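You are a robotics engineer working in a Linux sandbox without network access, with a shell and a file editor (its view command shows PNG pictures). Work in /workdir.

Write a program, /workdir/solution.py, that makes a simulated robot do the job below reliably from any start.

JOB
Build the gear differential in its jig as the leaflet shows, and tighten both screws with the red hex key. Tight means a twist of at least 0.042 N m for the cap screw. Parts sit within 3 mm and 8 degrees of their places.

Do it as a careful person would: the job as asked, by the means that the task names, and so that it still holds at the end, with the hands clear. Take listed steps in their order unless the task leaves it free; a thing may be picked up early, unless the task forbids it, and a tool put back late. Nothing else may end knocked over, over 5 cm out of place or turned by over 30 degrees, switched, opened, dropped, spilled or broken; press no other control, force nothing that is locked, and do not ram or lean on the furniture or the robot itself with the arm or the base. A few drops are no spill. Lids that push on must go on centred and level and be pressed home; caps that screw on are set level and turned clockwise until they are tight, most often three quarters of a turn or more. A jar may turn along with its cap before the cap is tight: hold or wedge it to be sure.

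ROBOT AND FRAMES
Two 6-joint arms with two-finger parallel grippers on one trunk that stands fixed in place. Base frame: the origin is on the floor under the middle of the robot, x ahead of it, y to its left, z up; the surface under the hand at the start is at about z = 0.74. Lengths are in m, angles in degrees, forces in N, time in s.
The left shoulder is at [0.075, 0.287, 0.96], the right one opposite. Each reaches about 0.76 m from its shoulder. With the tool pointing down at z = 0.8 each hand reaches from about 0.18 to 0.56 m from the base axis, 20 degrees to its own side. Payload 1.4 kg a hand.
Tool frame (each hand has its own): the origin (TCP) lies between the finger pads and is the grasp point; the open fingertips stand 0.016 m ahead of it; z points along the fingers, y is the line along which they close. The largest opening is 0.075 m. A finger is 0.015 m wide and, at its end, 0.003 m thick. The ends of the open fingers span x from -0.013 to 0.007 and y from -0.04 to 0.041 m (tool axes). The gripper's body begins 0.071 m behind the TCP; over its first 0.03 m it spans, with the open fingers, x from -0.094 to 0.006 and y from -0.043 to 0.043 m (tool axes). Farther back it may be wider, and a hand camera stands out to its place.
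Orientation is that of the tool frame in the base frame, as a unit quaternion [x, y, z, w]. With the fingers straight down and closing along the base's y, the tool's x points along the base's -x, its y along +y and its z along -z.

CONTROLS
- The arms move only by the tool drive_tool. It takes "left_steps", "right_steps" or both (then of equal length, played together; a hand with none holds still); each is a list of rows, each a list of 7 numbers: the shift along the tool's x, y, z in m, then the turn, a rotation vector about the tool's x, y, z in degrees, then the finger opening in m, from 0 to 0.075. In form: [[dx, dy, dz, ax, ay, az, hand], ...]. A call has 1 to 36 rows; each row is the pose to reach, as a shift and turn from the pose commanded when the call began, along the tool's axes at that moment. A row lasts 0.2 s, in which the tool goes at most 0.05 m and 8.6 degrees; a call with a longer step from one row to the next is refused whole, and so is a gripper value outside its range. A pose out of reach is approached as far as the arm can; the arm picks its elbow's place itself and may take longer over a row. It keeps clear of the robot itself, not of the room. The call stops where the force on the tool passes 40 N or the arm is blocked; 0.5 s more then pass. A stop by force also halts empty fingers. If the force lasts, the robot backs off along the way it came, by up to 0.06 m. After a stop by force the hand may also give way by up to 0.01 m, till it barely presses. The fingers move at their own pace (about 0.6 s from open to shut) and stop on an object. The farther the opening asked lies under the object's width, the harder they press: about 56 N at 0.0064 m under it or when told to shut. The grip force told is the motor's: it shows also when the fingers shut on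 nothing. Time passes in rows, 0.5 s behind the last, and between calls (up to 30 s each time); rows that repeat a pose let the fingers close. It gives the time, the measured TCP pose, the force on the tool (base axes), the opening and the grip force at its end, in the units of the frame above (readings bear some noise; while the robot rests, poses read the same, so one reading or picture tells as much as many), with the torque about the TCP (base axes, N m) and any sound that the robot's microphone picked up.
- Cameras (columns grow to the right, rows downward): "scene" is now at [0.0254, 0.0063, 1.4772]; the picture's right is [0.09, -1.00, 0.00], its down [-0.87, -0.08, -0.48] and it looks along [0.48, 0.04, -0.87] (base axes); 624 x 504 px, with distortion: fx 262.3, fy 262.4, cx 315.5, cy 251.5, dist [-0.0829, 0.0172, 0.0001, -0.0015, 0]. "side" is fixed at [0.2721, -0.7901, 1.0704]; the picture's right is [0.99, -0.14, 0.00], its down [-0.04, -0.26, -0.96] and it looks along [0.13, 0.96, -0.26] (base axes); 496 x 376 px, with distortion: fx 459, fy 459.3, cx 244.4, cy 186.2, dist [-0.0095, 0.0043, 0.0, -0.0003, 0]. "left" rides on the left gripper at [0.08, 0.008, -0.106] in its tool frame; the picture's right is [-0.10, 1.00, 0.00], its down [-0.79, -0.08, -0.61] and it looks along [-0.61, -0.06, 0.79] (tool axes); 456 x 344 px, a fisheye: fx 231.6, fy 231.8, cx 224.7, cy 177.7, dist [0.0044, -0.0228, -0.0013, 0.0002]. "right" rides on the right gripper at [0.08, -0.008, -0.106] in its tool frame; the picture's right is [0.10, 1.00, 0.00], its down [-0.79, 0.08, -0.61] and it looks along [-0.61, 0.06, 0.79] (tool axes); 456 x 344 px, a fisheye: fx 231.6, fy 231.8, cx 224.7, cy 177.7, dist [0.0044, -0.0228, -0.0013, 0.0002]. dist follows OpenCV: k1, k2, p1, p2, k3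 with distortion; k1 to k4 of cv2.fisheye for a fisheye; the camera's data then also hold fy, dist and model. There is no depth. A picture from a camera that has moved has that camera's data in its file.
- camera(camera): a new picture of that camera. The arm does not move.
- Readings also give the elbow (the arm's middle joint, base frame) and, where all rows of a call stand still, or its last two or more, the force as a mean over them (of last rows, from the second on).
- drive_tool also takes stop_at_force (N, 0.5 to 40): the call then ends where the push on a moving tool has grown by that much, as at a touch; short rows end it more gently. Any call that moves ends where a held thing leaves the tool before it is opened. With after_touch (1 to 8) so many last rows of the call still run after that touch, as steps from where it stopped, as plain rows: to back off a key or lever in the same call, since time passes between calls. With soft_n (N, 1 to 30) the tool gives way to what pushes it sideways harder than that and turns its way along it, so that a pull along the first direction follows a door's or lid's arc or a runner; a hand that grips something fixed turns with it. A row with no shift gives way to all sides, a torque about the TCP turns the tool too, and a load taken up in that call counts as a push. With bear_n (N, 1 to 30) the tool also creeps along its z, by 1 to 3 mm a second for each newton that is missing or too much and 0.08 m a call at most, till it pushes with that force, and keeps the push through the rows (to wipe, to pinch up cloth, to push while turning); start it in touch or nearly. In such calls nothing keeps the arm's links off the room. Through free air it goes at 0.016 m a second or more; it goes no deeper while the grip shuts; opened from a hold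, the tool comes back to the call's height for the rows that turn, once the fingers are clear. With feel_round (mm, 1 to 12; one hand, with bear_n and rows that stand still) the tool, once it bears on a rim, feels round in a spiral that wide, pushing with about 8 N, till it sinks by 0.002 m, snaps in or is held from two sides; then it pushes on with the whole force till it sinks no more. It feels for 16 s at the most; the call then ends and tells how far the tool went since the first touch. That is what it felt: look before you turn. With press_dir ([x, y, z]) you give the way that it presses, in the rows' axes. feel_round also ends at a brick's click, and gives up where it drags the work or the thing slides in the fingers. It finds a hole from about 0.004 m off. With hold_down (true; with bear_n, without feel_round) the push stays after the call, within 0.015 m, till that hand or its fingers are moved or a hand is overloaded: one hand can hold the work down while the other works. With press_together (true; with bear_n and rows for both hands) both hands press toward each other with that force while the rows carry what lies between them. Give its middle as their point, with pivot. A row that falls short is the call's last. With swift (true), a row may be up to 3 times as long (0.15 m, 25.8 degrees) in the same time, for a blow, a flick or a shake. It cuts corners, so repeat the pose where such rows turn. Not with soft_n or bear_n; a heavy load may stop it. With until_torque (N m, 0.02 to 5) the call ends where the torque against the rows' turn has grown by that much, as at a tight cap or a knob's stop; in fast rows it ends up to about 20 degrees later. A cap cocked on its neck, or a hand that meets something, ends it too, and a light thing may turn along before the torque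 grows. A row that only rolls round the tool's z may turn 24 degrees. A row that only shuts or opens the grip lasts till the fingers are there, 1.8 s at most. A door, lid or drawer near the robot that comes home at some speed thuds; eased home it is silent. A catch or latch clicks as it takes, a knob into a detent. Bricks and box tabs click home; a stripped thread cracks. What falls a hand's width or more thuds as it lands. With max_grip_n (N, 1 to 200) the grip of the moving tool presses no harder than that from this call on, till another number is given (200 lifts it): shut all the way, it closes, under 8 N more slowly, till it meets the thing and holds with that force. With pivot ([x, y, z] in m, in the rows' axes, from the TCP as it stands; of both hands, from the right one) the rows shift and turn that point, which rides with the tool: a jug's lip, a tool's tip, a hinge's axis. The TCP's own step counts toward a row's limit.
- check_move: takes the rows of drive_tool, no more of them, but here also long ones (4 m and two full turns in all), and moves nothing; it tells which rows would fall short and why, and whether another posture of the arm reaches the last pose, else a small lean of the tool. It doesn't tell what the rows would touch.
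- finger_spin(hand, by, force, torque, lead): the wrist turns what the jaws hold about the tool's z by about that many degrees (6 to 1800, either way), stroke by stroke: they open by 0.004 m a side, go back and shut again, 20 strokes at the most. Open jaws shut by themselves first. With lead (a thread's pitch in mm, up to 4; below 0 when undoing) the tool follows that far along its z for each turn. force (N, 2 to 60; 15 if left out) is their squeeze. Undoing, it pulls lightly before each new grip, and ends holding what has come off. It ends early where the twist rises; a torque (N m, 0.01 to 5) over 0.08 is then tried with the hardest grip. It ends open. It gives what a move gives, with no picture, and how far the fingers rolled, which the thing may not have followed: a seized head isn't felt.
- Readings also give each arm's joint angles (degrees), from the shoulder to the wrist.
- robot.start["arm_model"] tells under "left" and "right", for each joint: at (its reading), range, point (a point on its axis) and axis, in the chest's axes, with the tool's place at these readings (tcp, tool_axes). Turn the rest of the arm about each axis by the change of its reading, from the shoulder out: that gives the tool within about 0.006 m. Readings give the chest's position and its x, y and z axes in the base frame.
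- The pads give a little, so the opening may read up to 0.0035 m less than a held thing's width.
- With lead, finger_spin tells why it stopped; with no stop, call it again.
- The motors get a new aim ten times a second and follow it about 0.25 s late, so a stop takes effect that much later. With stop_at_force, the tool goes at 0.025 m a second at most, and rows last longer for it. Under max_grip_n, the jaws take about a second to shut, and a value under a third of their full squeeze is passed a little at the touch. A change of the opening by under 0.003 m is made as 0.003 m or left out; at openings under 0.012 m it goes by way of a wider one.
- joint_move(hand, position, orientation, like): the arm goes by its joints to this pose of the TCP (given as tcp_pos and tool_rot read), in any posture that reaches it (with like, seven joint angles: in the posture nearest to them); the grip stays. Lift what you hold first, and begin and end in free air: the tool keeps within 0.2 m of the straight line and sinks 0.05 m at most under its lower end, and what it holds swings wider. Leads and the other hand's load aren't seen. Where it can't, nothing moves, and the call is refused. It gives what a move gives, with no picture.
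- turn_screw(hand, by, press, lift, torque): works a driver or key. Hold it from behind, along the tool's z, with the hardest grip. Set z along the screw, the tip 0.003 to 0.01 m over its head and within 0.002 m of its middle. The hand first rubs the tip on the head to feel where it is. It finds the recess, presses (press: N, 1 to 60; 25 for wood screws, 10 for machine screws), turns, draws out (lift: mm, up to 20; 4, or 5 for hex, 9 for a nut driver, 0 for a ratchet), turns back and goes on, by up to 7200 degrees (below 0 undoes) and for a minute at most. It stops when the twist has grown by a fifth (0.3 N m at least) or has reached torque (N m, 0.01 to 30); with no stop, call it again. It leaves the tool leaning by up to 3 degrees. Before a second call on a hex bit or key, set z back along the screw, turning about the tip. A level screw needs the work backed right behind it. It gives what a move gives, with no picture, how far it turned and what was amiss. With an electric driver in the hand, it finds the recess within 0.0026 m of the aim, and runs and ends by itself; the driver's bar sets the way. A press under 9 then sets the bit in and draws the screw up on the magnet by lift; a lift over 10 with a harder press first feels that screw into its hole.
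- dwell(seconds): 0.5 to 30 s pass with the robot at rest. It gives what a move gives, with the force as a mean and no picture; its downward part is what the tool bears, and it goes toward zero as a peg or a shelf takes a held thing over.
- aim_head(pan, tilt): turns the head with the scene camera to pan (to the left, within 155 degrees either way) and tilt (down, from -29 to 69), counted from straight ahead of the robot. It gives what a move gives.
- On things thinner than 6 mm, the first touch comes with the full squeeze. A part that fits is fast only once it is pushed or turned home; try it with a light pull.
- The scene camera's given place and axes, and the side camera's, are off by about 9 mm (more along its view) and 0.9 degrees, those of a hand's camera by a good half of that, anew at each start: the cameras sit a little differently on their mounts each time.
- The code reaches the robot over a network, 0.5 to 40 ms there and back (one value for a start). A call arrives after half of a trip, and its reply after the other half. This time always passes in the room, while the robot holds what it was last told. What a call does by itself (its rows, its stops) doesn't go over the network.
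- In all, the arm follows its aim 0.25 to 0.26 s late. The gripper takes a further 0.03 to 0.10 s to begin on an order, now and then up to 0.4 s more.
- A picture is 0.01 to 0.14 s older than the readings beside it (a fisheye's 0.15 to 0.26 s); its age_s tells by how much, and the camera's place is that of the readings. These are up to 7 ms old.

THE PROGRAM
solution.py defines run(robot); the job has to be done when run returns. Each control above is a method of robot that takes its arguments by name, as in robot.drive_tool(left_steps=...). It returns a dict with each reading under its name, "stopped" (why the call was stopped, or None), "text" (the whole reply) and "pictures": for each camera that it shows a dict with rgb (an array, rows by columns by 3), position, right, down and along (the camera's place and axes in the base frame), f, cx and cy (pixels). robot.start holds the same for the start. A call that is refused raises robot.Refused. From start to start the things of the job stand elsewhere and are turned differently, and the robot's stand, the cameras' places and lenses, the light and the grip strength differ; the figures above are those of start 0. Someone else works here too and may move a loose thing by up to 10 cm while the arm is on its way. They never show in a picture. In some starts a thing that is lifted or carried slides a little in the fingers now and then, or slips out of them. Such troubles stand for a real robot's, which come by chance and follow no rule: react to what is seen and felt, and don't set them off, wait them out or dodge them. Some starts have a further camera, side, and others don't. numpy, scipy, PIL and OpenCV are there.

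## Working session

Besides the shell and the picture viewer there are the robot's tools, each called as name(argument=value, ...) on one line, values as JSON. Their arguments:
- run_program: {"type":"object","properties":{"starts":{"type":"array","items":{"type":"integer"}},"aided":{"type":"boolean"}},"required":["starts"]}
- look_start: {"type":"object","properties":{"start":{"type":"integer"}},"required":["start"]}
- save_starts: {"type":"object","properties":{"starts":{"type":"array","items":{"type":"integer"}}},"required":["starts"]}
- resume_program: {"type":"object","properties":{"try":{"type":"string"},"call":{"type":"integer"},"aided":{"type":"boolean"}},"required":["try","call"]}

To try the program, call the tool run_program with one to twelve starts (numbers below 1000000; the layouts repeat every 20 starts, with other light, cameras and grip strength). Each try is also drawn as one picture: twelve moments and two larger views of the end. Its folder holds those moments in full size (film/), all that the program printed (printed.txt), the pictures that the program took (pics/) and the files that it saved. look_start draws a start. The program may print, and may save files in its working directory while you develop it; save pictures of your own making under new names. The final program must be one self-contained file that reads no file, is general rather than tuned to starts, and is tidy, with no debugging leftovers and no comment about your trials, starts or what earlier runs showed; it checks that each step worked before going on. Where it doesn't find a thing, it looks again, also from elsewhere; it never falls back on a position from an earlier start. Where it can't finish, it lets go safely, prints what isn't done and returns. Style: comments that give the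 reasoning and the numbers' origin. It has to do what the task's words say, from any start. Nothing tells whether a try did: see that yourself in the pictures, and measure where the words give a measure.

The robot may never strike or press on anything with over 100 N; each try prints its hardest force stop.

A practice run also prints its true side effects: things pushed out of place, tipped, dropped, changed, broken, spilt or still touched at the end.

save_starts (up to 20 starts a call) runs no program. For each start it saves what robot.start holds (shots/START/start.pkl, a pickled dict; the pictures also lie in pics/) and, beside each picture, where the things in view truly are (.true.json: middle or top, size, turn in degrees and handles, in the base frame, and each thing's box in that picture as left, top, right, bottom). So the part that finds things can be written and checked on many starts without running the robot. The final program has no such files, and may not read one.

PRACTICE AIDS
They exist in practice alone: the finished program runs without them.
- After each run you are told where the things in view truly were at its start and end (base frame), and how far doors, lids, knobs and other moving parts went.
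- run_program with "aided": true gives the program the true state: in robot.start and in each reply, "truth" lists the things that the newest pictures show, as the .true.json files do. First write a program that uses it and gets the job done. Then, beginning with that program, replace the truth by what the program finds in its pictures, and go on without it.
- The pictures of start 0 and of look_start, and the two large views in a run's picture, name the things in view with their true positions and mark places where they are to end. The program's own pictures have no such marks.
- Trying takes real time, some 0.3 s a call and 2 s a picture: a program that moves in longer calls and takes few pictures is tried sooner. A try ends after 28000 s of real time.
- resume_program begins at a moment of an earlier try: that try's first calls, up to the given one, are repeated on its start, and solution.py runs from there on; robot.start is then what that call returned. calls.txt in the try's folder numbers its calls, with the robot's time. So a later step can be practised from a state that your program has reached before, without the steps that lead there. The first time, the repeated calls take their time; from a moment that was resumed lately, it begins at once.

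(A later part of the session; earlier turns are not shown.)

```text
    reply = self.call("drive_tool", **{self.name + "_steps": np.array(rows).tolist()})
  File "solution.py", line 926, in call
    reply = getattr(self.robot, control)(**arguments)
  File "solution.py", line 3077, in f
    s.n+=1;s.put(name,k,r)
           ~~~~~^^^^^^^^^^
  File "solution.py", line 3160, in _put2
    if s.t>1200: print('DEV ABORT');raise SystemError('too long')
                                    ^^^^^^^^^^^^^^^^^^^^^^^^^^^^^
SystemError: too long

start 178: the program crashed; ended at 1201 s after 785 calls; force stops 0; side effects: dif key is still touched; picture: runs/040_start178/film.png
truly, at the start (base frame, m): differential case middle [0.455, 0.051, 0.767], turned -175.0 degrees; sun gear middle [0.501, 0.231, 0.767], turned -167.0 degrees; planet cross middle [0.612, 0.137, 0.748], turned -29.0 degrees; sun gear middle [0.56, 0.235, 0.767], turned -90.0 degrees; gasket middle [0.41, -0.182, 0.758], turned -89.0 degrees; ring gear middle [0.527, -0.171, 0.758], turned -116.0 degrees; hub bearing middle [0.398, -0.252, 0.76], turned -89.0 degrees; drive cup middle [0.554, 0.103, 0.759], turned -158.0 degrees; cap screw middle [0.587, -0.287, 0.749], turned -13.0 degrees; cap screw middle [0.443, -0.308, 0.757], turned -104.0 degrees; red hex key middle [0.512, -0.273, 0.795], turned -89.0 degrees; flange board middle [0.456, -0.226, 0.762], turned -89.0 degrees; differential jig middle [0.505, -0.03, 0.761], turned -90.0 degrees; gear board middle [0.505, 0.18, 0.759], turned -90.0 degrees
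truly, at the end (base frame, m): differential case middle [0.505, -0.03, 0.791], turned -89.0 degrees; sun gear middle [0.501, 0.231, 0.767], turned -167.0 degrees; planet cross middle [0.612, 0.137, 0.748], turned -29.0 degrees; sun gear middle [0.56, 0.235, 0.767], turned -90.0 degrees; gasket middle [0.505, -0.03, 0.808], turned -180.0 degrees; ring gear middle [0.505, -0.03, 0.819], turned -89.0 degrees; hub bearing middle [0.398, -0.252, 0.76], turned -89.0 degrees; drive cup middle [0.554, 0.103, 0.759], turned -158.0 degrees; cap screw middle [0.504, -0.008, 0.811], turned 148.0 degrees; cap screw middle [0.443, -0.308, 0.757], turned -104.0 degrees; red hex key middle [0.504, -0.008, 0.864], turned -175.0 degrees; differential jig middle [0.505, -0.03, 0.761], turned -90.0 degrees; gear board middle [0.505, 0.18, 0.759], turned -90.0 degrees; flange board middle [0.456, -0.226, 0.762], turned -89.0 degrees; differential leaflet middle [0.804, -0.047, 0.873], turned -87.0 degrees
Traceback (most recent call last):
  File "solution.py", line 3155, in run
    try: _run(Rec(robot))
         ~~~~^^^^^^^^^^^^
  File "solution.py", line 3043, in run
    builder.build()
    ~~~~~~~~~~~~~^^
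  File "solution.py", line 3020, in build
    self.attempt(*step)
    ~~~~~~~~~~~~^^^^^^^
  File "solution.py", line 3164, in _attempt
    try: return _att(self,step,*a)
                ~~~~^^^^^^^^^^^^^^
  File "solution.py", line 3007, in attempt
    return step(*arguments)
  File "solution.py", line 2956, in tighten
    inside = self.stroke(hand, name, off + creep, angle, ends[1] - 2 * RAD)
  File "solution.py", line 2884, in stroke
    hand.press_round(self.keyed(hand, tip, angle), tip, 0, -step, 4)
    ~~~~~~~~~~~~~~~~^^^^^^^^^^^^^^^^^^^^^^^^^^^^^^^^^^^^^^^^^^^^^^^^
  File "solution.py", line 1093, in press_round
    self.play(commands + commands[-1:])
    ~~~~~~~~~^^^^^^^^^^^^^^^^^^^^^^^^^^
  File "solution.py", line 955, in play
    reply = self.call("drive_tool", **{self.name + "_steps": np.array(rows).tolist()})
  File "solution.py", line 926, in call
    reply = getattr(self.robot, control)(**arguments)
  File "solution.py", line 3077, in f
    s.n+=1;s.put(name,k,r)
           ~~~~~^^^^^^^^^^
  File "solution.py", line 3160, in _put2
    if s.t>1200: print('DEV ABORT');raise SystemError('too long')
                                    ^^^^^^^^^^^^^^^^^^^^^^^^^^^^^
SystemError: too long

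start 184: the program crashed; ended at 1201 s after 817 calls; force stops 0; side effects: dif key is still touched; picture: runs/040_start184/film.png
truly, at the start (base frame, m): differential case middle [0.435, 0.044, 0.766], turned 11.0 degrees; sun gear middle [0.466, 0.32, 0.759], turned -108.0 degrees; planet cross middle [0.546, 0.165, 0.755], turned -80.0 degrees; sun gear middle [0.548, 0.23, 0.767], turned -90.0 degrees; gasket middle [0.444, -0.2, 0.758], turned -89.0 degrees; ring gear middle [0.565, -0.153, 0.758], turned -15.0 degrees; hub bearing middle [0.432, -0.27, 0.76], turned -89.0 degrees; drive cup middle [0.386, 0.223, 0.748], turned 90.0 degrees; red hex key middle [0.545, -0.292, 0.795], turned -89.0 degrees; flange board middle [0.49, -0.244, 0.762], turned -89.0 degrees; gear board middle [0.493, 0.175, 0.759], turned -90.0 degrees; differential jig middle [0.505, -0.03, 0.761], turned -90.0 degrees
truly, at the end (base frame, m): differential case middle [0.505, -0.03, 0.791], turned -90.0 degrees; sun gear middle [0.466, 0.32, 0.759], turned -108.0 degrees; planet cross middle [0.546, 0.165, 0.755], turned -80.0 degrees; sun gear middle [0.548, 0.23, 0.767], turned -90.0 degrees; gasket middle [0.505, -0.03, 0.808], turned 90.0 degrees; ring gear middle [0.505, -0.03, 0.819], turned -90.0 degrees; hub bearing middle [0.432, -0.27, 0.76], turned -89.0 degrees; drive cup middle [0.386, 0.223, 0.748], turned 90.0 degrees; cap screw middle [0.45, -0.157, 0.757], turned 169.0 degrees; cap screw middle [0.505, -0.008, 0.813], turned -25.0 degrees; red hex key middle [0.505, -0.008, 0.873], turned 58.0 degrees; differential jig middle [0.505, -0.03, 0.761], turned -90.0 degrees; gear board middle [0.493, 0.175, 0.759], turned -90.0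 degrees; flange board middle [0.49, -0.244, 0.762], turned -89.0 degrees; differential leaflet middle [0.803, -0.1, 0.873], turned -82.0 degrees
Traceback (most recent call last):
  File "solution.py", line 3155, in run
    try: _run(Rec(robot))
         ~~~~^^^^^^^^^^^^
  File "solution.py", line 3043, in run
    builder.build()
    ~~~~~~~~~~~~~^^
  File "solution.py", line 3020, in build
    self.attempt(*step)
    ~~~~~~~~~~~~^^^^^^^
  File "solution.py", line 3164, in _attempt
    try: return _att(self,step,*a)
                ~~~~^^^^^^^^^^^^^^
  File "solution.py", line 3007, in attempt
    return step(*arguments)
  File "solution.py", line 2941, in tighten
    off, facing = self.feel(hand, name, shift, angle, ends, 2.8 * MM if thread.felt else 5 * MM)
                  ~~~~~~~~~^^^^^^^^^^^^^^^^^^^^^^^^^^^^^^^^^^^^^^^^^^^^^^^^^^^^^^^^^^^^^^^^^^^^^
  File "solution.py", line 2825, in feel
    self.hover(hand, self.keyed(hand, aim, angle), np.zeros(3), np.r_[0.25 * MM, 0.25 * MM, 0.8 * MM, RAD, RAD, 2 * RAD], height)
    ~~~~~~~~~~^^^^^^^^^^^^^^^^^^^^^^^^^^^^^^^^^^^^^^^^^^^^^^^^^^^^^^^^^^^^^^^^^^^^^^^^^^^^^^^^^^^^^^^^^^^^^^^^^^^^^^^^^^^^^^^^^^^
  File "solution.py", line 2384, in hover
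    hand.settle(lifted(goal, way * height / way[2]), point + way * height / way[2], allow)
    ~~~~~~~~~~~^^^^^^^^^^^^^^^^^^^^^^^^^^^^^^^^^^^^^^^^^^^^^^^^^^^^^^^^^^^^^^^^^^^^^^^^^^^
  File "solution.py", line 1060, in settle
    self.inch(best[1])
    ~~~~~~~~~^^^^^^^^^
  File "solution.py", line 1030, in inch
    self.play([before + np.where(rows > i, kick, step) for i in range(rows[step != 0].max() + 2)])
    ~~~~~~~~~^^^^^^^^^^^^^^^^^^^^^^^^^^^^^^^^^^^^^^^^^^^^^^^^^^^^^^^^^^^^^^^^^^^^^^^^^^^^^^^^^^^^^
  File "solution.py", line 955, in play
    reply = self.call("drive_tool", **{self.name + "_steps": np.array(rows).tolist()})
  File "solution.py", line 926, in call
    reply = getattr(self.robot, control)(**arguments)
  File "solution.py", line 3077, in f
    s.n+=1;s.put(name,k,r)
           ~~~~~^^^^^^^^^^
  File "solution.py", line 3160, in _put2
    if s.t>1200: print('DEV ABORT');raise SystemError('too long')
                                    ^^^^^^^^^^^^^^^^^^^^^^^^^^^^^
SystemError: too long

start 186: the program crashed; ended at 1201 s after 731 calls; force stops 0; side effects: dif key is still touched; picture: runs/040_start186/film.png
truly, at the start (base frame, m): differential case middle [0.421, 0.207, 0.766], turned -177.0 degrees; sun gear middle [0.435, 0.484, 0.759], turned -30.0 degrees; planet cross middle [0.414, 0.356, 0.755], turned 26.0 degrees; sun gear middle [0.499, 0.377, 0.767], turned -92.0 degrees; gasket middle [0.416, -0.052, 0.758], turned -93.0 degrees; ring gear middle [0.555, -0.064, 0.758], turned -60.0 degrees; hub bearing middle [0.399, -0.122, 0.76], turned -93.0 degrees; drive cup middle [0.518, 0.431, 0.748], turned -5.0 degrees; cap screw middle [0.545, 0.017, 0.749], turned -79.0 degrees; cap screw middle [0.417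, -0.171, 0.757], turned 25.0 degrees; gear board middle [0.442, 0.324, 0.759], turned -92.0 degrees; towel tray middle [0.375, -0.695, 0.755], turned -90.0 degrees; red hex key middle [0.511, -0.151, 0.795], turned -93.0 degrees; flange board middle [0.458, -0.1, 0.762], turned -93.0 degrees
truly, at the end (base frame, m): differential case middle [0.455, 0.121, 0.791], turned 90.0 degrees; sun gear middle [0.435, 0.484, 0.759], turned -30.0 degrees; planet cross middle [0.414, 0.356, 0.755], turned 26.0 degrees; sun gear middle [0.499, 0.377, 0.767], turned -92.0 degrees; gasket middle [0.455, 0.121, 0.808], turned -90.0 degrees; ring gear middle [0.454, 0.12, 0.819], turned 90.0 degrees; hub bearing middle [0.399, -0.122, 0.76], turned -93.0 degrees; drive cup middle [0.518, 0.431, 0.748], turned -5.0 degrees; cap screw middle [0.455, 0.143, 0.811], turned -114.0 degrees; cap screw middle [0.417, -0.171, 0.757], turned 25.0 degrees; red hex key middle [0.454, 0.141, 0.87], turned 36.0 degrees; differential jig middle [0.455, 0.12, 0.761], turned -90.0 degrees; gear board middle [0.442, 0.324, 0.759], turned -92.0 degrees; flange board middle [0.458, -0.1, 0.762], turned -93.0 degrees; differential leaflet middle [0.755, 0.108, 0.873], turned -102.0 degrees; towel tray middle [0.375, -0.695, 0.755], turned -90.0 degrees
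Traceback (most recent call last):
  File "solution.py", line 3155, in run
    try: _run(Rec(robot))
         ~~~~^^^^^^^^^^^^
  File "solution.py", line 3043, in run
    builder.build()
    ~~~~~~~~~~~~~^^
  File "solution.py", line 3020, in build
    self.attempt(*step)
    ~~~~~~~~~~~~^^^^^^^
  File "solution.py", line 3164, in _attempt
    try: return _att(self,step,*a)
                ~~~~^^^^^^^^^^^^^^
  File "solution.py", line 3007, in attempt
    return step(*arguments)
  File "solution.py", line 2941, in tighten
    off, facing = self.feel(hand, name, shift, angle, ends, 2.8 * MM if thread.felt else 5 * MM)
                  ~~~~~~~~~^^^^^^^^^^^^^^^^^^^^^^^^^^^^^^^^^^^^^^^^^^^^^^^^^^^^^^^^^^^^^^^^^^^^^
  File "solution.py", line 2825, in feel
    self.hover(hand, self.keyed(hand, aim, angle), np.zeros(3), np.r_[0.25 * MM, 0.25 * MM, 0.8 * MM, RAD, RAD, 2 * RAD], height)
    ~~~~~~~~~~^^^^^^^^^^^^^^^^^^^^^^^^^^^^^^^^^^^^^^^^^^^^^^^^^^^^^^^^^^^^^^^^^^^^^^^^^^^^^^^^^^^^^^^^^^^^^^^^^^^^^^^^^^^^^^^^^^^
  File "solution.py", line 2384, in hover
    hand.settle(lifted(goal, way * height / way[2]), point + way * height / way[2], allow)
    ~~~~~~~~~~~^^^^^^^^^^^^^^^^^^^^^^^^^^^^^^^^^^^^^^^^^^^^^^^^^^^^^^^^^^^^^^^^^^^^^^^^^^^
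  File "solution.py", line 1060, in settle
    self.inch(best[1])
    ~~~~~~~~~^^^^^^^^^
  File "solution.py", line 1030, in inch
    self.play([before + np.where(rows > i, kick, step) for i in range(rows[step != 0].max() + 2)])
    ~~~~~~~~~^^^^^^^^^^^^^^^^^^^^^^^^^^^^^^^^^^^^^^^^^^^^^^^^^^^^^^^^^^^^^^^^^^^^^^^^^^^^^^^^^^^^^
  File "solution.py", line 955, in play
    reply = self.call("drive_tool", **{self.name + "_steps": np.array(rows).tolist()})
  File "solution.py", line 926, in call
    reply = getattr(self.robot, control)(**arguments)
  File "solution.py", line 3077, in f
    s.n+=1;s.put(name,k,r)
           ~~~~~^^^^^^^^^^
  File "solution.py", line 3160, in _put2
    if s.t>1200: print('DEV ABORT');raise SystemError('too long')
                                    ^^^^^^^^^^^^^^^^^^^^^^^^^^^^^
SystemError: too long

start 188: the program crashed; ended at 1203 s after 762 calls; force stops 0; side effects: dif key is still touched; picture: runs/040_start188/film.png
truly, at the start (base frame, m): differential case middle [0.35, 0.344, 0.762], turned 87.0 degrees; sun gear middle [0.443, 0.417, 0.767], turned -155.0 degrees; planet cross middle [0.521, 0.314, 0.755], turned -98.0 degrees; sun gear middle [0.51, 0.385, 0.767], turned -90.0 degrees; gasket middle [0.398, -0.047, 0.758], turned -93.0 degrees; ring gear middle [0.562, -0.003, 0.75], turned 168.0 degrees; hub bearing middle [0.382, -0.116, 0.76], turned -93.0 degrees; drive cup middle [0.474, 0.227, 0.751], turned 0.0 degrees; cap screw middle [0.375, -0.002, 0.757], turned 57.0 degrees; cap screw middle [0.385, -0.153, 0.757], turned -159.0 degrees; red hex key middle [0.494, -0.144, 0.795], turned -93.0 degrees; towel tray middle [0.375, -0.695, 0.755], turned -90.0 degrees; gear board middle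 [0.455, 0.33, 0.759], turned -90.0 degrees; flange board middle [0.441, -0.094, 0.762], turned -93.0 degrees
truly, at the end (base frame, m): differential case middle [0.455, 0.121, 0.791], turned 90.0 degrees; sun gear middle [0.443, 0.417, 0.767], turned -155.0 degrees; planet cross middle [0.521, 0.314, 0.755], turned -98.0 degrees; sun gear middle [0.51, 0.385, 0.767], turned -90.0 degrees; gasket middle [0.456, 0.121, 0.808], turned 0.0 degrees; ring gear middle [0.456, 0.12, 0.819], turned -180.0 degrees; hub bearing middle [0.382, -0.117, 0.76], turned -92.0 degrees; drive cup middle [0.474, 0.227, 0.751], turned 0.0 degrees; cap screw middle [0.375, -0.002, 0.757], turned 57.0 degrees; cap screw middle [0.455, 0.143, 0.813], turned 76.0 degrees; red hex key middle [0.456, 0.143, 0.879], turned -24.0 degrees; differential jig middle [0.455, 0.12, 0.761], turned -90.0 degrees; flange board middle [0.441, -0.094, 0.762], turned -92.0 degrees; gear board middle [0.455, 0.33, 0.759], turned -90.0 degrees; differential leaflet middle [0.758, 0.092, 0.873], turned -97.0 degrees
Traceback (most recent call last):
  File "solution.py", line 3155, in run
    try: _run(Rec(robot))
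         ~~~~^^^^^^^^^^^^
  File "solution.py", line 3043, in run
    builder.build()
    ~~~~~~~~~~~~~^^
  File "solution.py", line 3020, in build
    self.attempt(*step)
    ~~~~~~~~~~~~^^^^^^^
  File "solution.py", line 3164, in _attempt
    try: return _att(self,step,*a)
                ~~~~^^^^^^^^^^^^^^
  File "solution.py", line 3007, in attempt
    return step(*arguments)
  File "solution.py", line 2935, in tighten
    ends, patience = self.gauge(hand, name), 10
                     ~~~~~~~~~~^^^^^^^^^^^^
  File "solution.py", line 2806, in gauge
    self.observe(hand, tip + 0.03 * Z)
    ~~~~~~~~~~~~^^^^^^^^^^^^^^^^^^^^^^
  File "solution.py", line 2256, in observe
    views = self.behold(other, point, course, slope, 0.26, thing, across=-math.copysign(0.9, other.chain.base[1]))
  File "solution.py", line 1330, in behold
    if not self.travel(hand, T, False):
           ~~~~~~~~~~~^^^^^^^^^^^^^^^^
  File "solution.py", line 1300, in travel
    hand.glide(path, 0.03 if self.world.held(hand) else 0.04)
    ~~~~~~~~~~^^^^^^^^^^^^^^^^^^^^^^^^^^^^^^^^^^^^^^^^^^^^^^^
  File "solution.py", line 1005, in glide
    reply = self.play(commands + commands[-1:] * 2 + [path[-1]])
  File "solution.py", line 955, in play
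    reply = self.call("drive_tool", **{self.name + "_steps": np.array(rows).tolist()})
  File "solution.py", line 926, in call
    reply = getattr(self.robot, control)(**arguments)
  File "solution.py", line 3077, in f
    s.n+=1;s.put(name,k,r)
           ~~~~~^^^^^^^^^^
  File "solution.py", line 3160, in _put2
    if s.t>1200: print('DEV ABORT');raise SystemError('too long')
                                    ^^^^^^^^^^^^^^^^^^^^^^^^^^^^^
SystemError: too long

start 198: the program crashed; ended at 1200 s after 776 calls; force stops 0; side effects: dif key is still touched; picture: runs/040_start198/film.png
truly, at the start (base frame, m): differential case middle [0.455, 0.051, 0.767], turned -175.0 degrees; sun gear middle [0.501, 0.231, 0.767], turned -167.0 degrees; planet cross middle [0.612, 0.137, 0.748], turned -29.0 degrees; sun gear middle [0.56, 0.235, 0.767], turned -90.0 degrees; gasket middle [0.41, -0.182, 0.758], turned -89.0 degrees; ring gear middle [0.527, -0.171, 0.758], turned -116.0 degrees; hub bearing middle [0.398, -0.252, 0.76], turned -89.0 degrees; drive cup middle [0.554, 0.103, 0.759], turned -158.0 degrees; cap screw middle [0.587, -0.287, 0.749], turned -13.0 degrees; cap screw middle [0.443, -0.308, 0.757], turned -104.0 degrees; red hex key middle [0.512, -0.273, 0.795], turned -89.0 degrees; flange board middle [0.456, -0.226, 0.762], turned -89.0 degrees; differential jig middle [0.505, -0.03, 0.761], turned -90.0 degrees; gear board middle [0.505, 0.18, 0.759], turned -90.0 degrees
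truly, at the end (base frame, m): differential case middle [0.505, -0.03, 0.791], turned 90.0 degrees; sun gear middle [0.501, 0.231, 0.767], turned -167.0 degrees; planet cross middle [0.612, 0.137, 0.748], turned -29.0 degrees; sun gear middle [0.56, 0.235, 0.767], turned -90.0 degrees; gasket middle [0.505, -0.03, 0.808], turned -180.0 degrees; ring gear middle [0.505, -0.03, 0.819], turned -90.0 degrees; hub bearing middle [0.398, -0.252, 0.76], turned -89.0 degrees; drive cup middle [0.554, 0.103, 0.759], turned -158.0 degrees; cap screw middle [0.505, -0.008, 0.811], turned -63.0 degrees; cap screw middle [0.443, -0.308, 0.757], turned -104.0 degrees; red hex key middle [0.505, -0.007, 0.87], turned -88.0 degrees; differential jig middle [0.505, -0.03, 0.761], turned -90.0 degrees; gear board middle [0.505, 0.18, 0.759], turned -90.0 degrees; flange board middle [0.456, -0.226, 0.762], turned -89.0 degrees; differential leaflet middle [0.804, -0.047, 0.873], turned -87.0 degrees
Traceback (most recent call last):
  File "solution.py", line 3155, in run
    try: _run(Rec(robot))
         ~~~~^^^^^^^^^^^^
  File "solution.py", line 3043, in run
    builder.build()
    ~~~~~~~~~~~~~^^
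  File "solution.py", line 3020, in build
    self.attempt(*step)
    ~~~~~~~~~~~~^^^^^^^
  File "solution.py", line 3164, in _attempt
    try: return _att(self,step,*a)
                ~~~~^^^^^^^^^^^^^^
  File "solution.py", line 3007, in attempt
    return step(*arguments)
  File "solution.py", line 2941, in tighten
    off, facing = self.feel(hand, name, shift, angle, ends, 2.8 * MM if thread.felt else 5 * MM)
                  ~~~~~~~~~^^^^^^^^^^^^^^^^^^^^^^^^^^^^^^^^^^^^^^^^^^^^^^^^^^^^^^^^^^^^^^^^^^^^^
  File "solution.py", line 2825, in feel
    self.hover(hand, self.keyed(hand, aim, angle), np.zeros(3), np.r_[0.25 * MM, 0.25 * MM, 0.8 * MM, RAD, RAD, 2 * RAD], height)
    ~~~~~~~~~~^^^^^^^^^^^^^^^^^^^^^^^^^^^^^^^^^^^^^^^^^^^^^^^^^^^^^^^^^^^^^^^^^^^^^^^^^^^^^^^^^^^^^^^^^^^^^^^^^^^^^^^^^^^^^^^^^^^
  File "solution.py", line 2384, in hover
    hand.settle(lifted(goal, way * height / way[2]), point + way * height / way[2], allow)
    ~~~~~~~~~~~^^^^^^^^^^^^^^^^^^^^^^^^^^^^^^^^^^^^^^^^^^^^^^^^^^^^^^^^^^^^^^^^^^^^^^^^^^^
  File "solution.py", line 1060, in settle
    self.inch(best[1])
    ~~~~~~~~~^^^^^^^^^
  File "solution.py", line 1030, in inch
    self.play([before + np.where(rows > i, kick, step) for i in range(rows[step != 0].max() + 2)])
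    ~~~~~~~~~^^^^^^^^^^^^^^^^^^^^^^^^^^^^^^^^^^^^^^^^^^^^^^^^^^^^^^^^^^^^^^^^^^^^^^^^^^^^^^^^^^^^^
  File "solution.py", line 955, in play
    reply = self.call("drive_tool", **{self.name + "_steps": np.array(rows).tolist()})
  File "solution.py", line 926, in call
    reply = getattr(self.robot, control)(**arguments)
  File "solution.py", line 3077, in f
    s.n+=1;s.put(name,k,r)
           ~~~~~^^^^^^^^^^
  File "solution.py", line 3160, in _put2
    if s.t>1200: print('DEV ABORT');raise SystemError('too long')
                                    ^^^^^^^^^^^^^^^^^^^^^^^^^^^^^
SystemError: too long
```

```bash
cd /workdir && python3 t53.py 040; for s in 160 161 164 166 168 169 174 178 184 186 188 198; do echo "== $s: $(grep -E 'CHECKPOINT' runs/040_start$s/out.txt | awk '{for(i=1;i<=NF;i++) if($i=="t") printf "%s%s:%d ", $3,($4=="call"?"":$4), $(i+1)}')"; grep -E "trying again|SKIPPED" runs/040_start$s/out.txt; done; cat src/l_key.py
```

```text
160 r10 n 20 hit 0.70 badhover 0.05 z 2.6 hit 1.00 | land miss [-0.9 -0.1] [0.5 0.4] entry [-0.1 -0.1] rdz -0.9
161 r10 n 23 hit 0.39 badhover 0.17 z 2.1 hit 0.75 | land miss [-0.  -0.1] [0.9 0.8] entry [ 0.1 -0. ] rdz -1.2
164 r50 n 22 hit 0.68 badhover 0.05 z 1.8 hit 0.00 | land miss [0.  0.2] [1.2 0.8] entry [-0.   0.2] rdz -0.7
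166 l60 n 31 hit 0.61 badhover 0.00 z 0.0 hit 0.00 | land miss [-0.1 -0.4] [0.4 0.6] entry [0.  0.1] rdz -0.9
168 l60 n 22 hit 0.86 badhover 0.05 z 3.6 hit 1.00 | land miss [ 0.7 -0.3] [0.7 0.5] entry [0.3 0.3] rdz -0.4
169 l60 n 29 hit 0.45 badhover 0.03 z 4.6 hit 0.00 | land miss [ 0.1 -0.1] [0.6 0.9] entry [0.1 0.1] rdz -0.4
174 r45 n 29 hit 0.69 badhover 0.03 z 1.9 hit 0.00 | land miss [-0.2 -0.3] [1.2 0.7] entry [-0.1  0.1] rdz -1.4
178 r35 n 31 hit 0.65 badhover 0.03 z 2.4 hit 0.00 | land miss [-0.1 -0.2] [0.8 0.5] entry [-0.  0.] rdz -1.6
184 r50 n 16 hit 0.69 badhover 0.06 z 1.9 hit 0.00 | land miss [0.4 0.4] [0.9 0.5] entry [0.1 0.2] rdz -0.7
186 l60 n 29 hit 0.59 badhover 0.00 z 0.0 hit 0.00 | land miss [-0.1 -0.3] [0.5 0.9] entry [0.1 0.1] rdz -0.8
188 l60 n 26 hit 0.27 badhover 0.50 z 3.3 hit 0.15 | land miss [0.  0.1] [0.6 0.6] entry [0.2 0.3] rdz -0.6
198 r35 n 32 hit 0.56 badhover 0.19 z 1.9 hit 0.33 | land miss [-0.1 -0.4] [0.7 0.7] entry [-0.1  0.2] rdz -1.6
== 160: stock:55 case:152 gasket:224 ring:299 firstscrew:384 firstscrew:884 keyback:914 
== 161: stock:55 case:156 gasket:232 ring:398 firstscrew:686 
the ring is no longer where it was; trying again
== 164: stock:145 case:290 gasket:369 ring:555 firstscrew:687 
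the ring is no longer where it was; trying again
the right arm can't reach there; trying again
== 166: stock:57 case:236 gasket:313 ring:448 firstscrew:526 firstscrew:1137 
the key sticks high in its holder; trying again
== 168: stock:57 case:163 gasket:232 ring:344 firstscrew:417 firstscrew:911 keyback:985 
== 169: stock:66 case:157 gasket:227 ring:567 firstscrew:643 
== 174: stock:61 case:167 gasket:233 ring:344 firstscrew:434 firstscrew:1018 
== 178: stock:63 case:223 gasket:292 ring:359 firstscrew:546 
== 184: stock:64 case:216 gasket:291 ring:802 firstscrew:884 
stopped in row 6 (right hand): the held thing left the tool; the commanded pose is now the measured one; trying again
the ring does not go in; trying again
== 186: stock:60 case:302 gasket:373 ring:520 firstscrew:614 
stopped in row 13 (left hand): the held thing left the tool; the commanded pose is now the measured one; trying again
== 188: stock:60 case:164 gasket:243 ring:471 firstscrew:592 
stopped in row 5 (right hand): the held thing left the tool; the commanded pose is now the measured one; trying again
== 198: stock:61 case:242 gasket:317 ring:416 firstscrew:481 


# ---------------------------------------------------------------------------- tightening

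SCREW_RUN = 4.5 * MM  # from the start of its thread to tight
THREAD = 0.7 * MM / (2 * math.pi)  # advance per radian
SOCKET = 2.7 * MM  # its depth
GIVE = 1.2 * MM  # a tip that bears on a head seems to be this much below it
SIXTH = 60 * RAD  # the key fits the socket again after this turn,
PLAY = 9 * RAD  # give or take this
# The wrist gives by a degree for each 0.175 N m, and that lag is read more surely than the torque. This much of
# it, twice running, is four times the twist that is asked for and a third of what the thread bears.
TIGHT = 1.1 * RAD


class Thread:
    """What has been felt of one screw.

    No camera shows its socket, so `odds` tells how likely each of the PLACES is for its middle, against where the
    screw is thought to be, together with each of the PHASES as a heading at which the key fits it.
    """

    PLACES = 0.25 * MM * (np.stack(np.indices((25, 25)), -1) - 12)
    PHASES = np.arange(30) * 2 * RAD

    def __init__(self):
        self.odds = self.near(np.zeros(2), 0.6 * MM) * np.ones(len(self.PHASES))
        self.top, self.felt = 0, False  # the head's height against its first; whether it has been felt lately
        self.first = None  # the place and heading of the touch that gave that height, until another bears it out
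        self.drift = np.zeros(3)  # how far from its aim the key tends to land
        self.turned = 0
        self.lags = []  # (heading, lag) of the turning key; a loose screw leaves only the arm's own friction
        self.strained = 0  # how often in a row the lag has been that of a tight screw
        self.doubted = False

    def run(self):
        """The share of its way that the screw has gone, by the count of its turns."""
        return self.turned * THREAD / SCREW_RUN

    def usual(self, angle):
        near = [lag for at, lag in self.lags if abs(wrap(at - angle)) < 16 * RAD]
        return min(np.median(near), 0.8 * RAD) if len(near) > 2 else 0.3 * RAD

    def near(self, place, width):
        return np.exp(-0.5 * (norm(self.PLACES - place[:2], axis=-1, keepdims=True) / width) ** 2)

    def within(self, place, radius):
        return 1 / (1 + (norm(self.PLACES - place[:2], axis=-1, keepdims=True) / radius) ** 8)

    def middle(self):
        odds = self.blurred(0.6, 0).sum(-1)
        return np.r_[self.PLACES[np.unravel_index(odds.argmax(), odds.shape)], 0]

    def suits(self, angle):
        return 1 / (1 + (wrap(self.PHASES - angle, SIXTH) / PLAY) ** 6)

    def blurred(self, mm, degrees):
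        """The odds after a chance change of that size, with a fiftieth left for anything else."""
        odds = gaussian_filter(self.odds, (4 * mm, 4 * mm, degrees / 2), mode=("constant", "constant", "wrap"))
        anywhere = self.near(np.zeros(2), 1.5 * MM) * np.ones(len(self.PHASES))
        return odds / odds.sum() + 0.02 * anywhere / anywhere.sum()

    def offer(self, ends):
        """The heading and the shift at which the key is likeliest to go in, with a long stroke ahead of it."""
        angles = ends[0] + 4 * RAD - (ends[0] + 4 * RAD - self.PHASES) % SIXTH
        worth = self.blurred(0.6, 4) @ self.suits(self.PHASES[:, None]) * (angles - ends[1] + 1.5 * SIXTH)
        i, j, k = np.unravel_index(worth.argmax(), worth.shape)
        return angles[k], np.r_[self.PLACES[i, j], 0]

    def beside(self, off):
        """Whether the key went down beside the head. Once that is nearly down, the ring lies no deeper than its socket."""
        aside = norm((off - self.middle())[:2]) > 2.8 * MM and self.run() > 0.55
        return off[2] < (-SOCKET / 2 if aside else -SOCKET - 1.3 * MM)

    def missed(self, off, angle):
        """Takes in that the key stayed on the head. The socket would have taken it from about 0.7 mm off."""
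        if self.first and off[2] > 0.6 * SOCKET:
            # So the touch that gave the head's height had been in the socket.
            self.odds, self.first = self.blurred(0.5, 4) * self.near(self.first[0], 0.35 * MM) * self.suits(self.first[1]), None
        self.odds = self.blurred(0.1, 0) * (1 - 0.85 * self.near(off, 0.6 * MM) * self.suits(angle))
        self.odds *= 0.1 + self.within(off, 3.4 * MM)
        self.top += off[2] * (0.9 if off[2] > 0 else 0.25)

    def fell(self, aim, off):
        """Takes in that the key went down beside the head, which is 6 mm wide."""
        self.odds = self.blurred(0.1, 0) * (1.2 - self.within(aim, 1.7 * MM)) * (1.2 - self.within(off, 3.3 * MM))

    def entered(self, off, angle, creep):
        """Takes in that the key went in, and that its tip is from now on thought to be farther by `creep`."""
        odds = self.blurred(0.1, 0) * self.near(off, 0.35 * MM) * self.suits(angle)
        self.odds = np.roll(odds, np.rint(creep[:2] / (0.25 * MM)).astype(int), (0, 1))
        self.top, self.first = self.top + 0.3 * (off[2] + SOCKET), None

    def followed(self, start, end, inside):
        """Takes in a stroke. A loose screw mostly goes with the key as it sat; else it trails by the play."""
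        odds = np.roll(self.blurred(0.2, 2 if inside else 60), round((end - start) / self.PHASES[1]), -1)
        trailing = np.exp(-0.5 * (wrap(self.PHASES - end - PLAY, SIXTH) / (3 * RAD)) ** 2)
        self.odds = 0.79 * odds + odds.sum(-1, keepdims=True) * (0.15 * trailing / trailing.sum() + 0.06 / len(trailing))


class Tightener(Fitter):
    """Works the screws with the key: strokes, with the key lifted out and turned back between them."""

    def __init__(self, robot):
        super().__init__(robot)
        self.threads = {name: Thread() for name in SCREWS}
        self.planned = {}  # the stroke on each screw that the key was taken for
        self.creeping = 0  # how far each stroke turns the key between the pads

    def head(self, name):
        """The top of a screw, as far as it has been run down."""
        return apply(self.seat(name), SHAPES["screw"].hi * Z) + self.threads[name].top * Z

    def sweep(self, hand, grip, name, margin, careful=False):
        """The headings (start, end) of the longest stroke of whole sixths that a hand can make on a screw, or None."""
        top, fine = self.head(name), []
        for angle in np.arange(0, 360, 5) * RAD:
            low, high = (hand.joints_for(frame(top + up * Z, rz(angle)) @ grip, margin) for up in (-0.005, 0.008))
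            fine.append(low is not None and high is not None and abs(low[4]) < 70 * RAD
                        and min(low[2], high[2]) - hand.chain.crank > SHAKY + margin / 2
                        and (not careful or self.room(hand, low, None, None, ("key", "left", "right"), 0.007) > 0.005))
        count, first = max((len(list(itertools.takewhile(bool, (fine * 2)[i:i + 72]))), i) for i in range(72))
        middle, half = (first + (count - 1) / 2) * 5 * RAD - RAD, (count - 2) // 12 * SIXTH / 2
        return (middle + half, middle - half) if half > 0 else None

    def key_hand(self):
        return self.world.grips["key"][0] if "key" in self.world.grips else None

    def berth(self, hand, grip, taken):
        """The best way to put the key back that was `taken` at a pose: its cost, and its turn as a fold of its seat.

        The pictures can't tell the handle's ends apart, so the seat may be counted from the other one.
        """
        ways, half = [], 0.5 * (math.cos(heading(taken) - heading(self.seat("key"))) < 0)
        for twist in (0, 15, -15):
            T = lifted(self.seat("key", half + twist / 360), self.fits["key"].drop) @ grip
            ways.append((self.strain(hand, lifted(T, 0.028), T, lifted(T, 0.045)) + abs(twist) / 30, half + twist / 360))
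        return min(ways)

    def fetch_key(self):
        """Takes the key with the lean that gives the longest strokes on both screws. Returns the hand."""
        key, rated = self.study("key"), {}
        if "key" not in self.fits:
            board = self.things["flange board"]
            self.fits["key"] = Fit(board.name, spot(*KEY_TUBE, 7.9) @ frame(R=rz(heading(key.T) - heading(board.T))), 1, [35.5], 10)
        if key.T[2, 2] < 0.7:
            self.put_in("key")
            key = self.study("key")

        def lengths(hand, grip):
            """The strokes on both screws, then those with a wider margin and the key a little askew."""
            way = hand, *grip[2, :3].round(3)
            if way not in rated:
                rated[way] = [-np.diff(self.sweep(hand, grip @ frame(R=ry(askew * RAD)), name, margin * RAD) or (0, 0))[0]
                              for askew, margin in ((0, 5), (-4, 8), (4, 8)) for name in SCREWS]
            return rated[way]

        def uses(hand, grip):
            twist = wrap(math.atan2(-grip[0, 1], grip[1, 1]), math.pi)
            square = frame(R=rz(-twist)) @ grip
            cost, fold = self.berth(hand, square, key.T)
            if cost < math.inf and all(lengths(hand, square)[:2]):
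                cost += 3 * abs(twist) + sum(1.5 / max(length, 0.5) for length in lengths(hand, square))
                yield cost, lifted(self.seat("key", fold), self.fits["key"].drop) @ square @ inv(grip)

        plans = [plan for plan in (self.plan(key, hold, uses) for hold in (HOLDS["key"], TWISTED_KEY)) if plan]
        if not plans:
            raise Trouble("no grip on the key reaches the screws")
        plan = min(plans, key=lambda plan: plan.cost)
        self.planned, self.creeping = dict(zip(SCREWS, lengths(plan.hand, plan.grip))), 0
        print("strokes", np.round(np.array(lengths(plan.hand, plan.grip)) / RAD), [round(p.cost, 1) for p in plans], plan.hold is TWISTED_KEY)  #dev
        self.take(key, plan)
        return plan.hand

    def return_key(self):
        hand = self.key_hand()
        if hand:
            hand.alarm = CREPT
            self.insert(hand, "key", self.berth(hand, inv(self.load(hand)[1]), self.homes["key"])[1])
            self.inspect(hand, "key")
        else:
            self.put_in("key")

    def keyed(self, hand, tip, angle):
        """The tool's pose with the key upright, at that heading and with its tip at that point."""
        return frame(tip, rz(angle)) @ inv(self.load(hand)[1])

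    def swing(self, hand, tip, angle, ends):
        """Takes the key round to a heading between the `ends` of its stroke, with its tip at that point."""
        middle = np.mean(ends)
        angles = np.linspace(middle + wrap(heading(self.things["key"].T) - middle), angle, 30)
        *way, goal = (self.keyed(hand, tip, between) for between in angles)
        # After a slide in the fingers, the present heading may be out of reach for an upright key.
        way = itertools.dropwhile(lambda T: hand.joints_for(T, 1.5 * RAD) is None, way)
        hand.glide(hand.follow([*way, goal]), 0.04)

    def gauge(self, hand, name):
        """Measures the key in the fingers, over a screw, and returns the ends of the stroke that it allows.

        The other hand sees it from the side only, so it is shown to it at two headings.
        """
        def ends():
            found = self.sweep(hand, inv(self.load(hand)[1]), name, 4.5 * RAD, True)
            if not found or found[0] - found[1] < min(2 * SIXTH, self.planned[name] - SIXTH) - RAD:
                self.return_key()
                raise Trouble(f"the key, as it sat in the fingers, had no room to turn the {name}")
            return found

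        tip, stroke = self.head(name) + 0.009 * Z, ends()
        low, high = (self.keyed(hand, tip + up * Z, np.mean(stroke)) for up in (0, 0.025))
        if norm(self.things["key"].T[:3, 3] - tip) > 0.03:
            self.park(self.other(hand))
            self.travel(hand, low if hand.joints_for(high, SHAKY / 4) is None else high)
            self.watch(hand)
            hand.slide(self.keyed(hand, tip, np.mean(stroke)), 0.01)
        else:
            self.swing(hand, tip, np.mean(stroke), stroke)
        self.observe(hand, tip + 0.03 * Z)
        stroke = ends()
        self.swing(hand, tip, stroke[0], stroke)
        self.observe(hand, tip + 0.03 * Z, 0.1)
        print("sweep", name, hand.name, np.round(np.array(stroke) / RAD))  #dev
        return stroke

    def feel(self, hand, name, shift, angle, ends, height):
        """Sets the key down on a screw, off its middle by `shift`, from `height` over it.

        Returns where its tip then is against the head, and its heading, unless it has slid in the fingers.
        The readings miss how the arm gives under a push, by 1 to 2 mm, so a picture has to tell.
        """
        key, thread, world = self.things["key"], self.threads[name], self.world
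        self.swing(hand, self.head(name) + shift + (height + 0.003) * Z, angle, ends)
        self.watch(hand)
        if hand.unsure:
            return None, None
        aim = self.head(name) + shift - thread.drift
        self.hover(hand, self.keyed(hand, aim, angle), np.zeros(3), np.r_[0.25 * MM, 0.25 * MM, 0.8 * MM, RAD, RAD, 2 * RAD], height)
        over = key.T[:3, 3] - aim  #dev
        hand.touch_down(key.T[:3, 3], key.T[2, 3] - aim[2] + 1.8 * MM, 3, 2)
        read = key.T[:3, 3] - self.head(name)  #dev
        before = world.state()
        world.shake(hand, 0.25)
        self.unsettle(0.2)
        view = self.look(hand)
        off, facing = key.T[:3, 3] - self.head(name), heading(key.T)
        world.restore(before)
        self.watch(hand, view=view)
        print(" feel %4.0f %4.0f" % (angle / RAD, (angle + wrap(facing - angle)) / RAD), "top %.1f" % (thread.top * 1e3), "shift", (shift * 1e3).round(1), "hover", (over * 1e3).round(1), "read", (read * 1e3).round(1), "off", (off * 1e3).round(1), "drift", (thread.drift * 1e3).round(1))  #dev
        return off, facing

    def creep(self, hand, off=None):
        """Allows for the key's turning between the pads, and returns the tip's way.

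        Each stroke turns it there by up to 0.6 mm at the tip, too little to show on the handle. So half of how far
        it seems `off` the screw in its socket, along the handle, is put down to that, and a sixth to the rate of
        it; without `off`, the key is moved on by one stroke's worth.
        """
        key, axis = self.things["key"], hand.tool()[:3, 1]
        pivot, angle = apply(key.T, hand.hold.point), self.creeping
        way = np.cross(axis, key.T[:3, 3] - pivot)
        if off is not None:
            angle = -0.5 * (off[:2] @ way[:2]) / (way @ way)
            self.creeping = np.clip(self.creeping + angle / 3, -0.5 * RAD, 0.5 * RAD)
        key.T = frame(pivot, rot(angle * axis)) @ frame(-pivot) @ key.T
        self.world.grips["key"] = hand, inv(hand.tool()) @ key.T
        if off is not None: print("   creep", (angle * way * 1e3).round(2), "rate %.2f" % (self.creeping * 86))  #dev
        return angle * way

    def draw(self, hand, name, clear=0.002):
        """Lifts the key straight off a screw."""
        clear += self.head(name)[2]
        for _ in range(3):
            if self.things["key"].T[2, 3] < clear:
                hand.slide(lifted(hand.tool(), clear + 0.0025 - self.things["key"].T[2, 3]), 0.004, False)

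    def lag(self, hand, angle):
        """How far the key is short of a heading.

        A tip that is held to one side also turns the wrist, but not about the line from the tip to the wrist.
        """
        key = self.things["key"]
        line = apply(hand.tool(), -hand.chain.tip) - key.T[:3, 3]
        return rotvec(key.T[:3, :3] @ rz(-angle)) @ line / line[2]

    def stroke(self, hand, name, off, angle, end):
        """Turns the key, in the socket at `off` from the head, from one heading to another or until the screw is tight.

        Returns whether it stayed in the socket.
        """
        key, thread = self.things["key"], self.threads[name]
        start, depth = heading(key.T), key.T[2, 3] - self.head(name)[2]
        step, inside, lags = SIXTH / 2, True, []
        while inside and thread.strained < 2 and angle > end + RAD:
            step = angle - end if angle - step < end + 8 * RAD else step
            tip = np.r_[(self.head(name) + off)[:2], key.T[2, 3]]
            hand.press_round(self.keyed(hand, tip, angle), tip, 0, -step, 4)
            angle, thread.turned, thread.top = angle - step, thread.turned + step, thread.top - THREAD * step
            moved = key.T[:3, 3] - self.head(name) - np.r_[off[:2], depth]
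            # The arm's errors change by up to 5 mm along a stroke.
            inside = abs(moved[2] - 0.3 * MM) < 1.9 * MM and norm(moved[:2]) < 8 * MM
            lags.append((angle, self.lag(hand, angle)))
            # A screw that can't be down yet has to resist twice as hard to count as tight.
            excess = (lags[-1][1] - thread.usual(angle)) / (1 if thread.run() > 0.7 else 2)
            thread.strained = thread.strained + 1 if excess > TIGHT else 0
            step = 12 * RAD if excess > TIGHT / 2 else SIXTH / 2
            print("    %4.0f" % (angle / RAD), (moved * 1e3).round(1), "lag %.2f ex %.2f" % (lags[-1][1] / RAD, excess / RAD), "in" * int(inside), hand.force, hand.torque)  #dev
        thread.lags += lags
        thread.followed(start, heading(key.T), inside)
        # The twist is taken off before the key is drawn, or it would lift the case with it.
        back = 2 * RAD + 3 * np.clip(self.lag(hand, angle), 0, 2.5 * RAD) + PLAY * (thread.strained > 0)
        hand.press_round(hand.tool(), key.T[:3, 3], 0, back, 0)
        self.unsettle(0.2 if thread.strained == 0 else 1.5)
        return inside

    def release(self, hand, name):
        """Draws the key from a tight screw, at first by less than the case sits in the jig, as it may stick there."""
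        key, world = self.things["key"], self.world
        for wiggle in (6, -12, 15, 0):
            self.draw(hand, name, 0.004)
            view, before = self.picture(hand), world.state()
            view.last = {}  #dev
            self.steady(hand, view, [self.things[mark] for mark in MARKS])
            view.own = hand.body()[:1]
            score, ring, _ = self.appraise(self.things["ring"], [view])
            stuck = score > 0.3 and ring.centre()[2] > self.things["ring"].centre()[2] + 2.4 * MM
            world.restore(before)
            if not stuck:
                return
            print("   STUCK")  #dev
            hand.touch_down(key.T[:3, 3], key.T[2, 3] - self.head(name)[2] + SOCKET, 3)
            hand.press_round(hand.tool(), key.T[:3, 3], 0, wiggle * RAD, 1)
            hand.stir(key.T[:3, 3], 1.5, 0)
        raise Trouble(f"the key sticks in the {name}")

    def tighten(self, name):
        """Runs a screw down until it is tight.

        Nothing shows whether the key is in the socket but its height, so it first feels for the rim of the head.
        """
        hand, thread = self.key_hand() or self.fetch_key(), self.threads[name]
        thread.strained = misses = patience = 0
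        most = max(thread.run(), 0.85) + 0.25
        while thread.strained < 2:
            if misses > 36 or thread.run() > most:
                raise Trouble(f"the {name} does not get tight")
            if hand.unsure or patience <= 0:
                ends, patience = self.gauge(hand, name), 10
                thread.odds, thread.felt = thread.blurred(0.5, 1), False
            angle, shift = thread.offer(ends)
            if not thread.felt:
                thread.top = -GIVE - min(thread.run(), 1) * SCREW_RUN
                shift = thread.middle() + 1.6 * MM * unit((self.head(name) - self.things["ring"].centre()) * [1, 1, 0])
            off, facing = self.feel(hand, name, shift, angle, ends, 2.8 * MM if thread.felt else 5 * MM)
            misses, patience = misses + 1, patience - 1
            if hand.unsure:
                patience = 0
            elif thread.beside(off):
                thread.fell(shift, off)
                patience -= 2
            elif not thread.felt:
                thread.top, thread.felt, thread.first = thread.top + off[2], True, (off, facing)
            elif off[2] > -SOCKET / 2:
                thread.missed(off, facing)
                thread.drift[:2] = (thread.drift + 0.25 * (off - shift).clip(-MM, MM))[:2].clip(-MM, MM)
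            else:
                creep = self.creep(hand, off)
                thread.entered(off, facing, creep)
                inside = self.stroke(hand, name, off + creep, angle, ends[1] - 2 * RAD)
                misses, patience = (0, 7) if inside else (misses, 0)
                self.creep(hand)
            if thread.strained < 2:
                self.draw(hand, name)
            print("   misses %d run %.2f" % (misses, thread.run()))  #dev
            dev_screw(self, name)  #dev
        self.release(hand, name)
        hand.withdraw(lifted(hand.tool(), 0.025))
        if thread.run() < 0.7 and not thread.doubted:
            thread.doubted = True
            raise Trouble(f"the {name} binds while it stands high")
        self.things[name].T = lifted(self.things[name].T, -SCREW_RUN)
```

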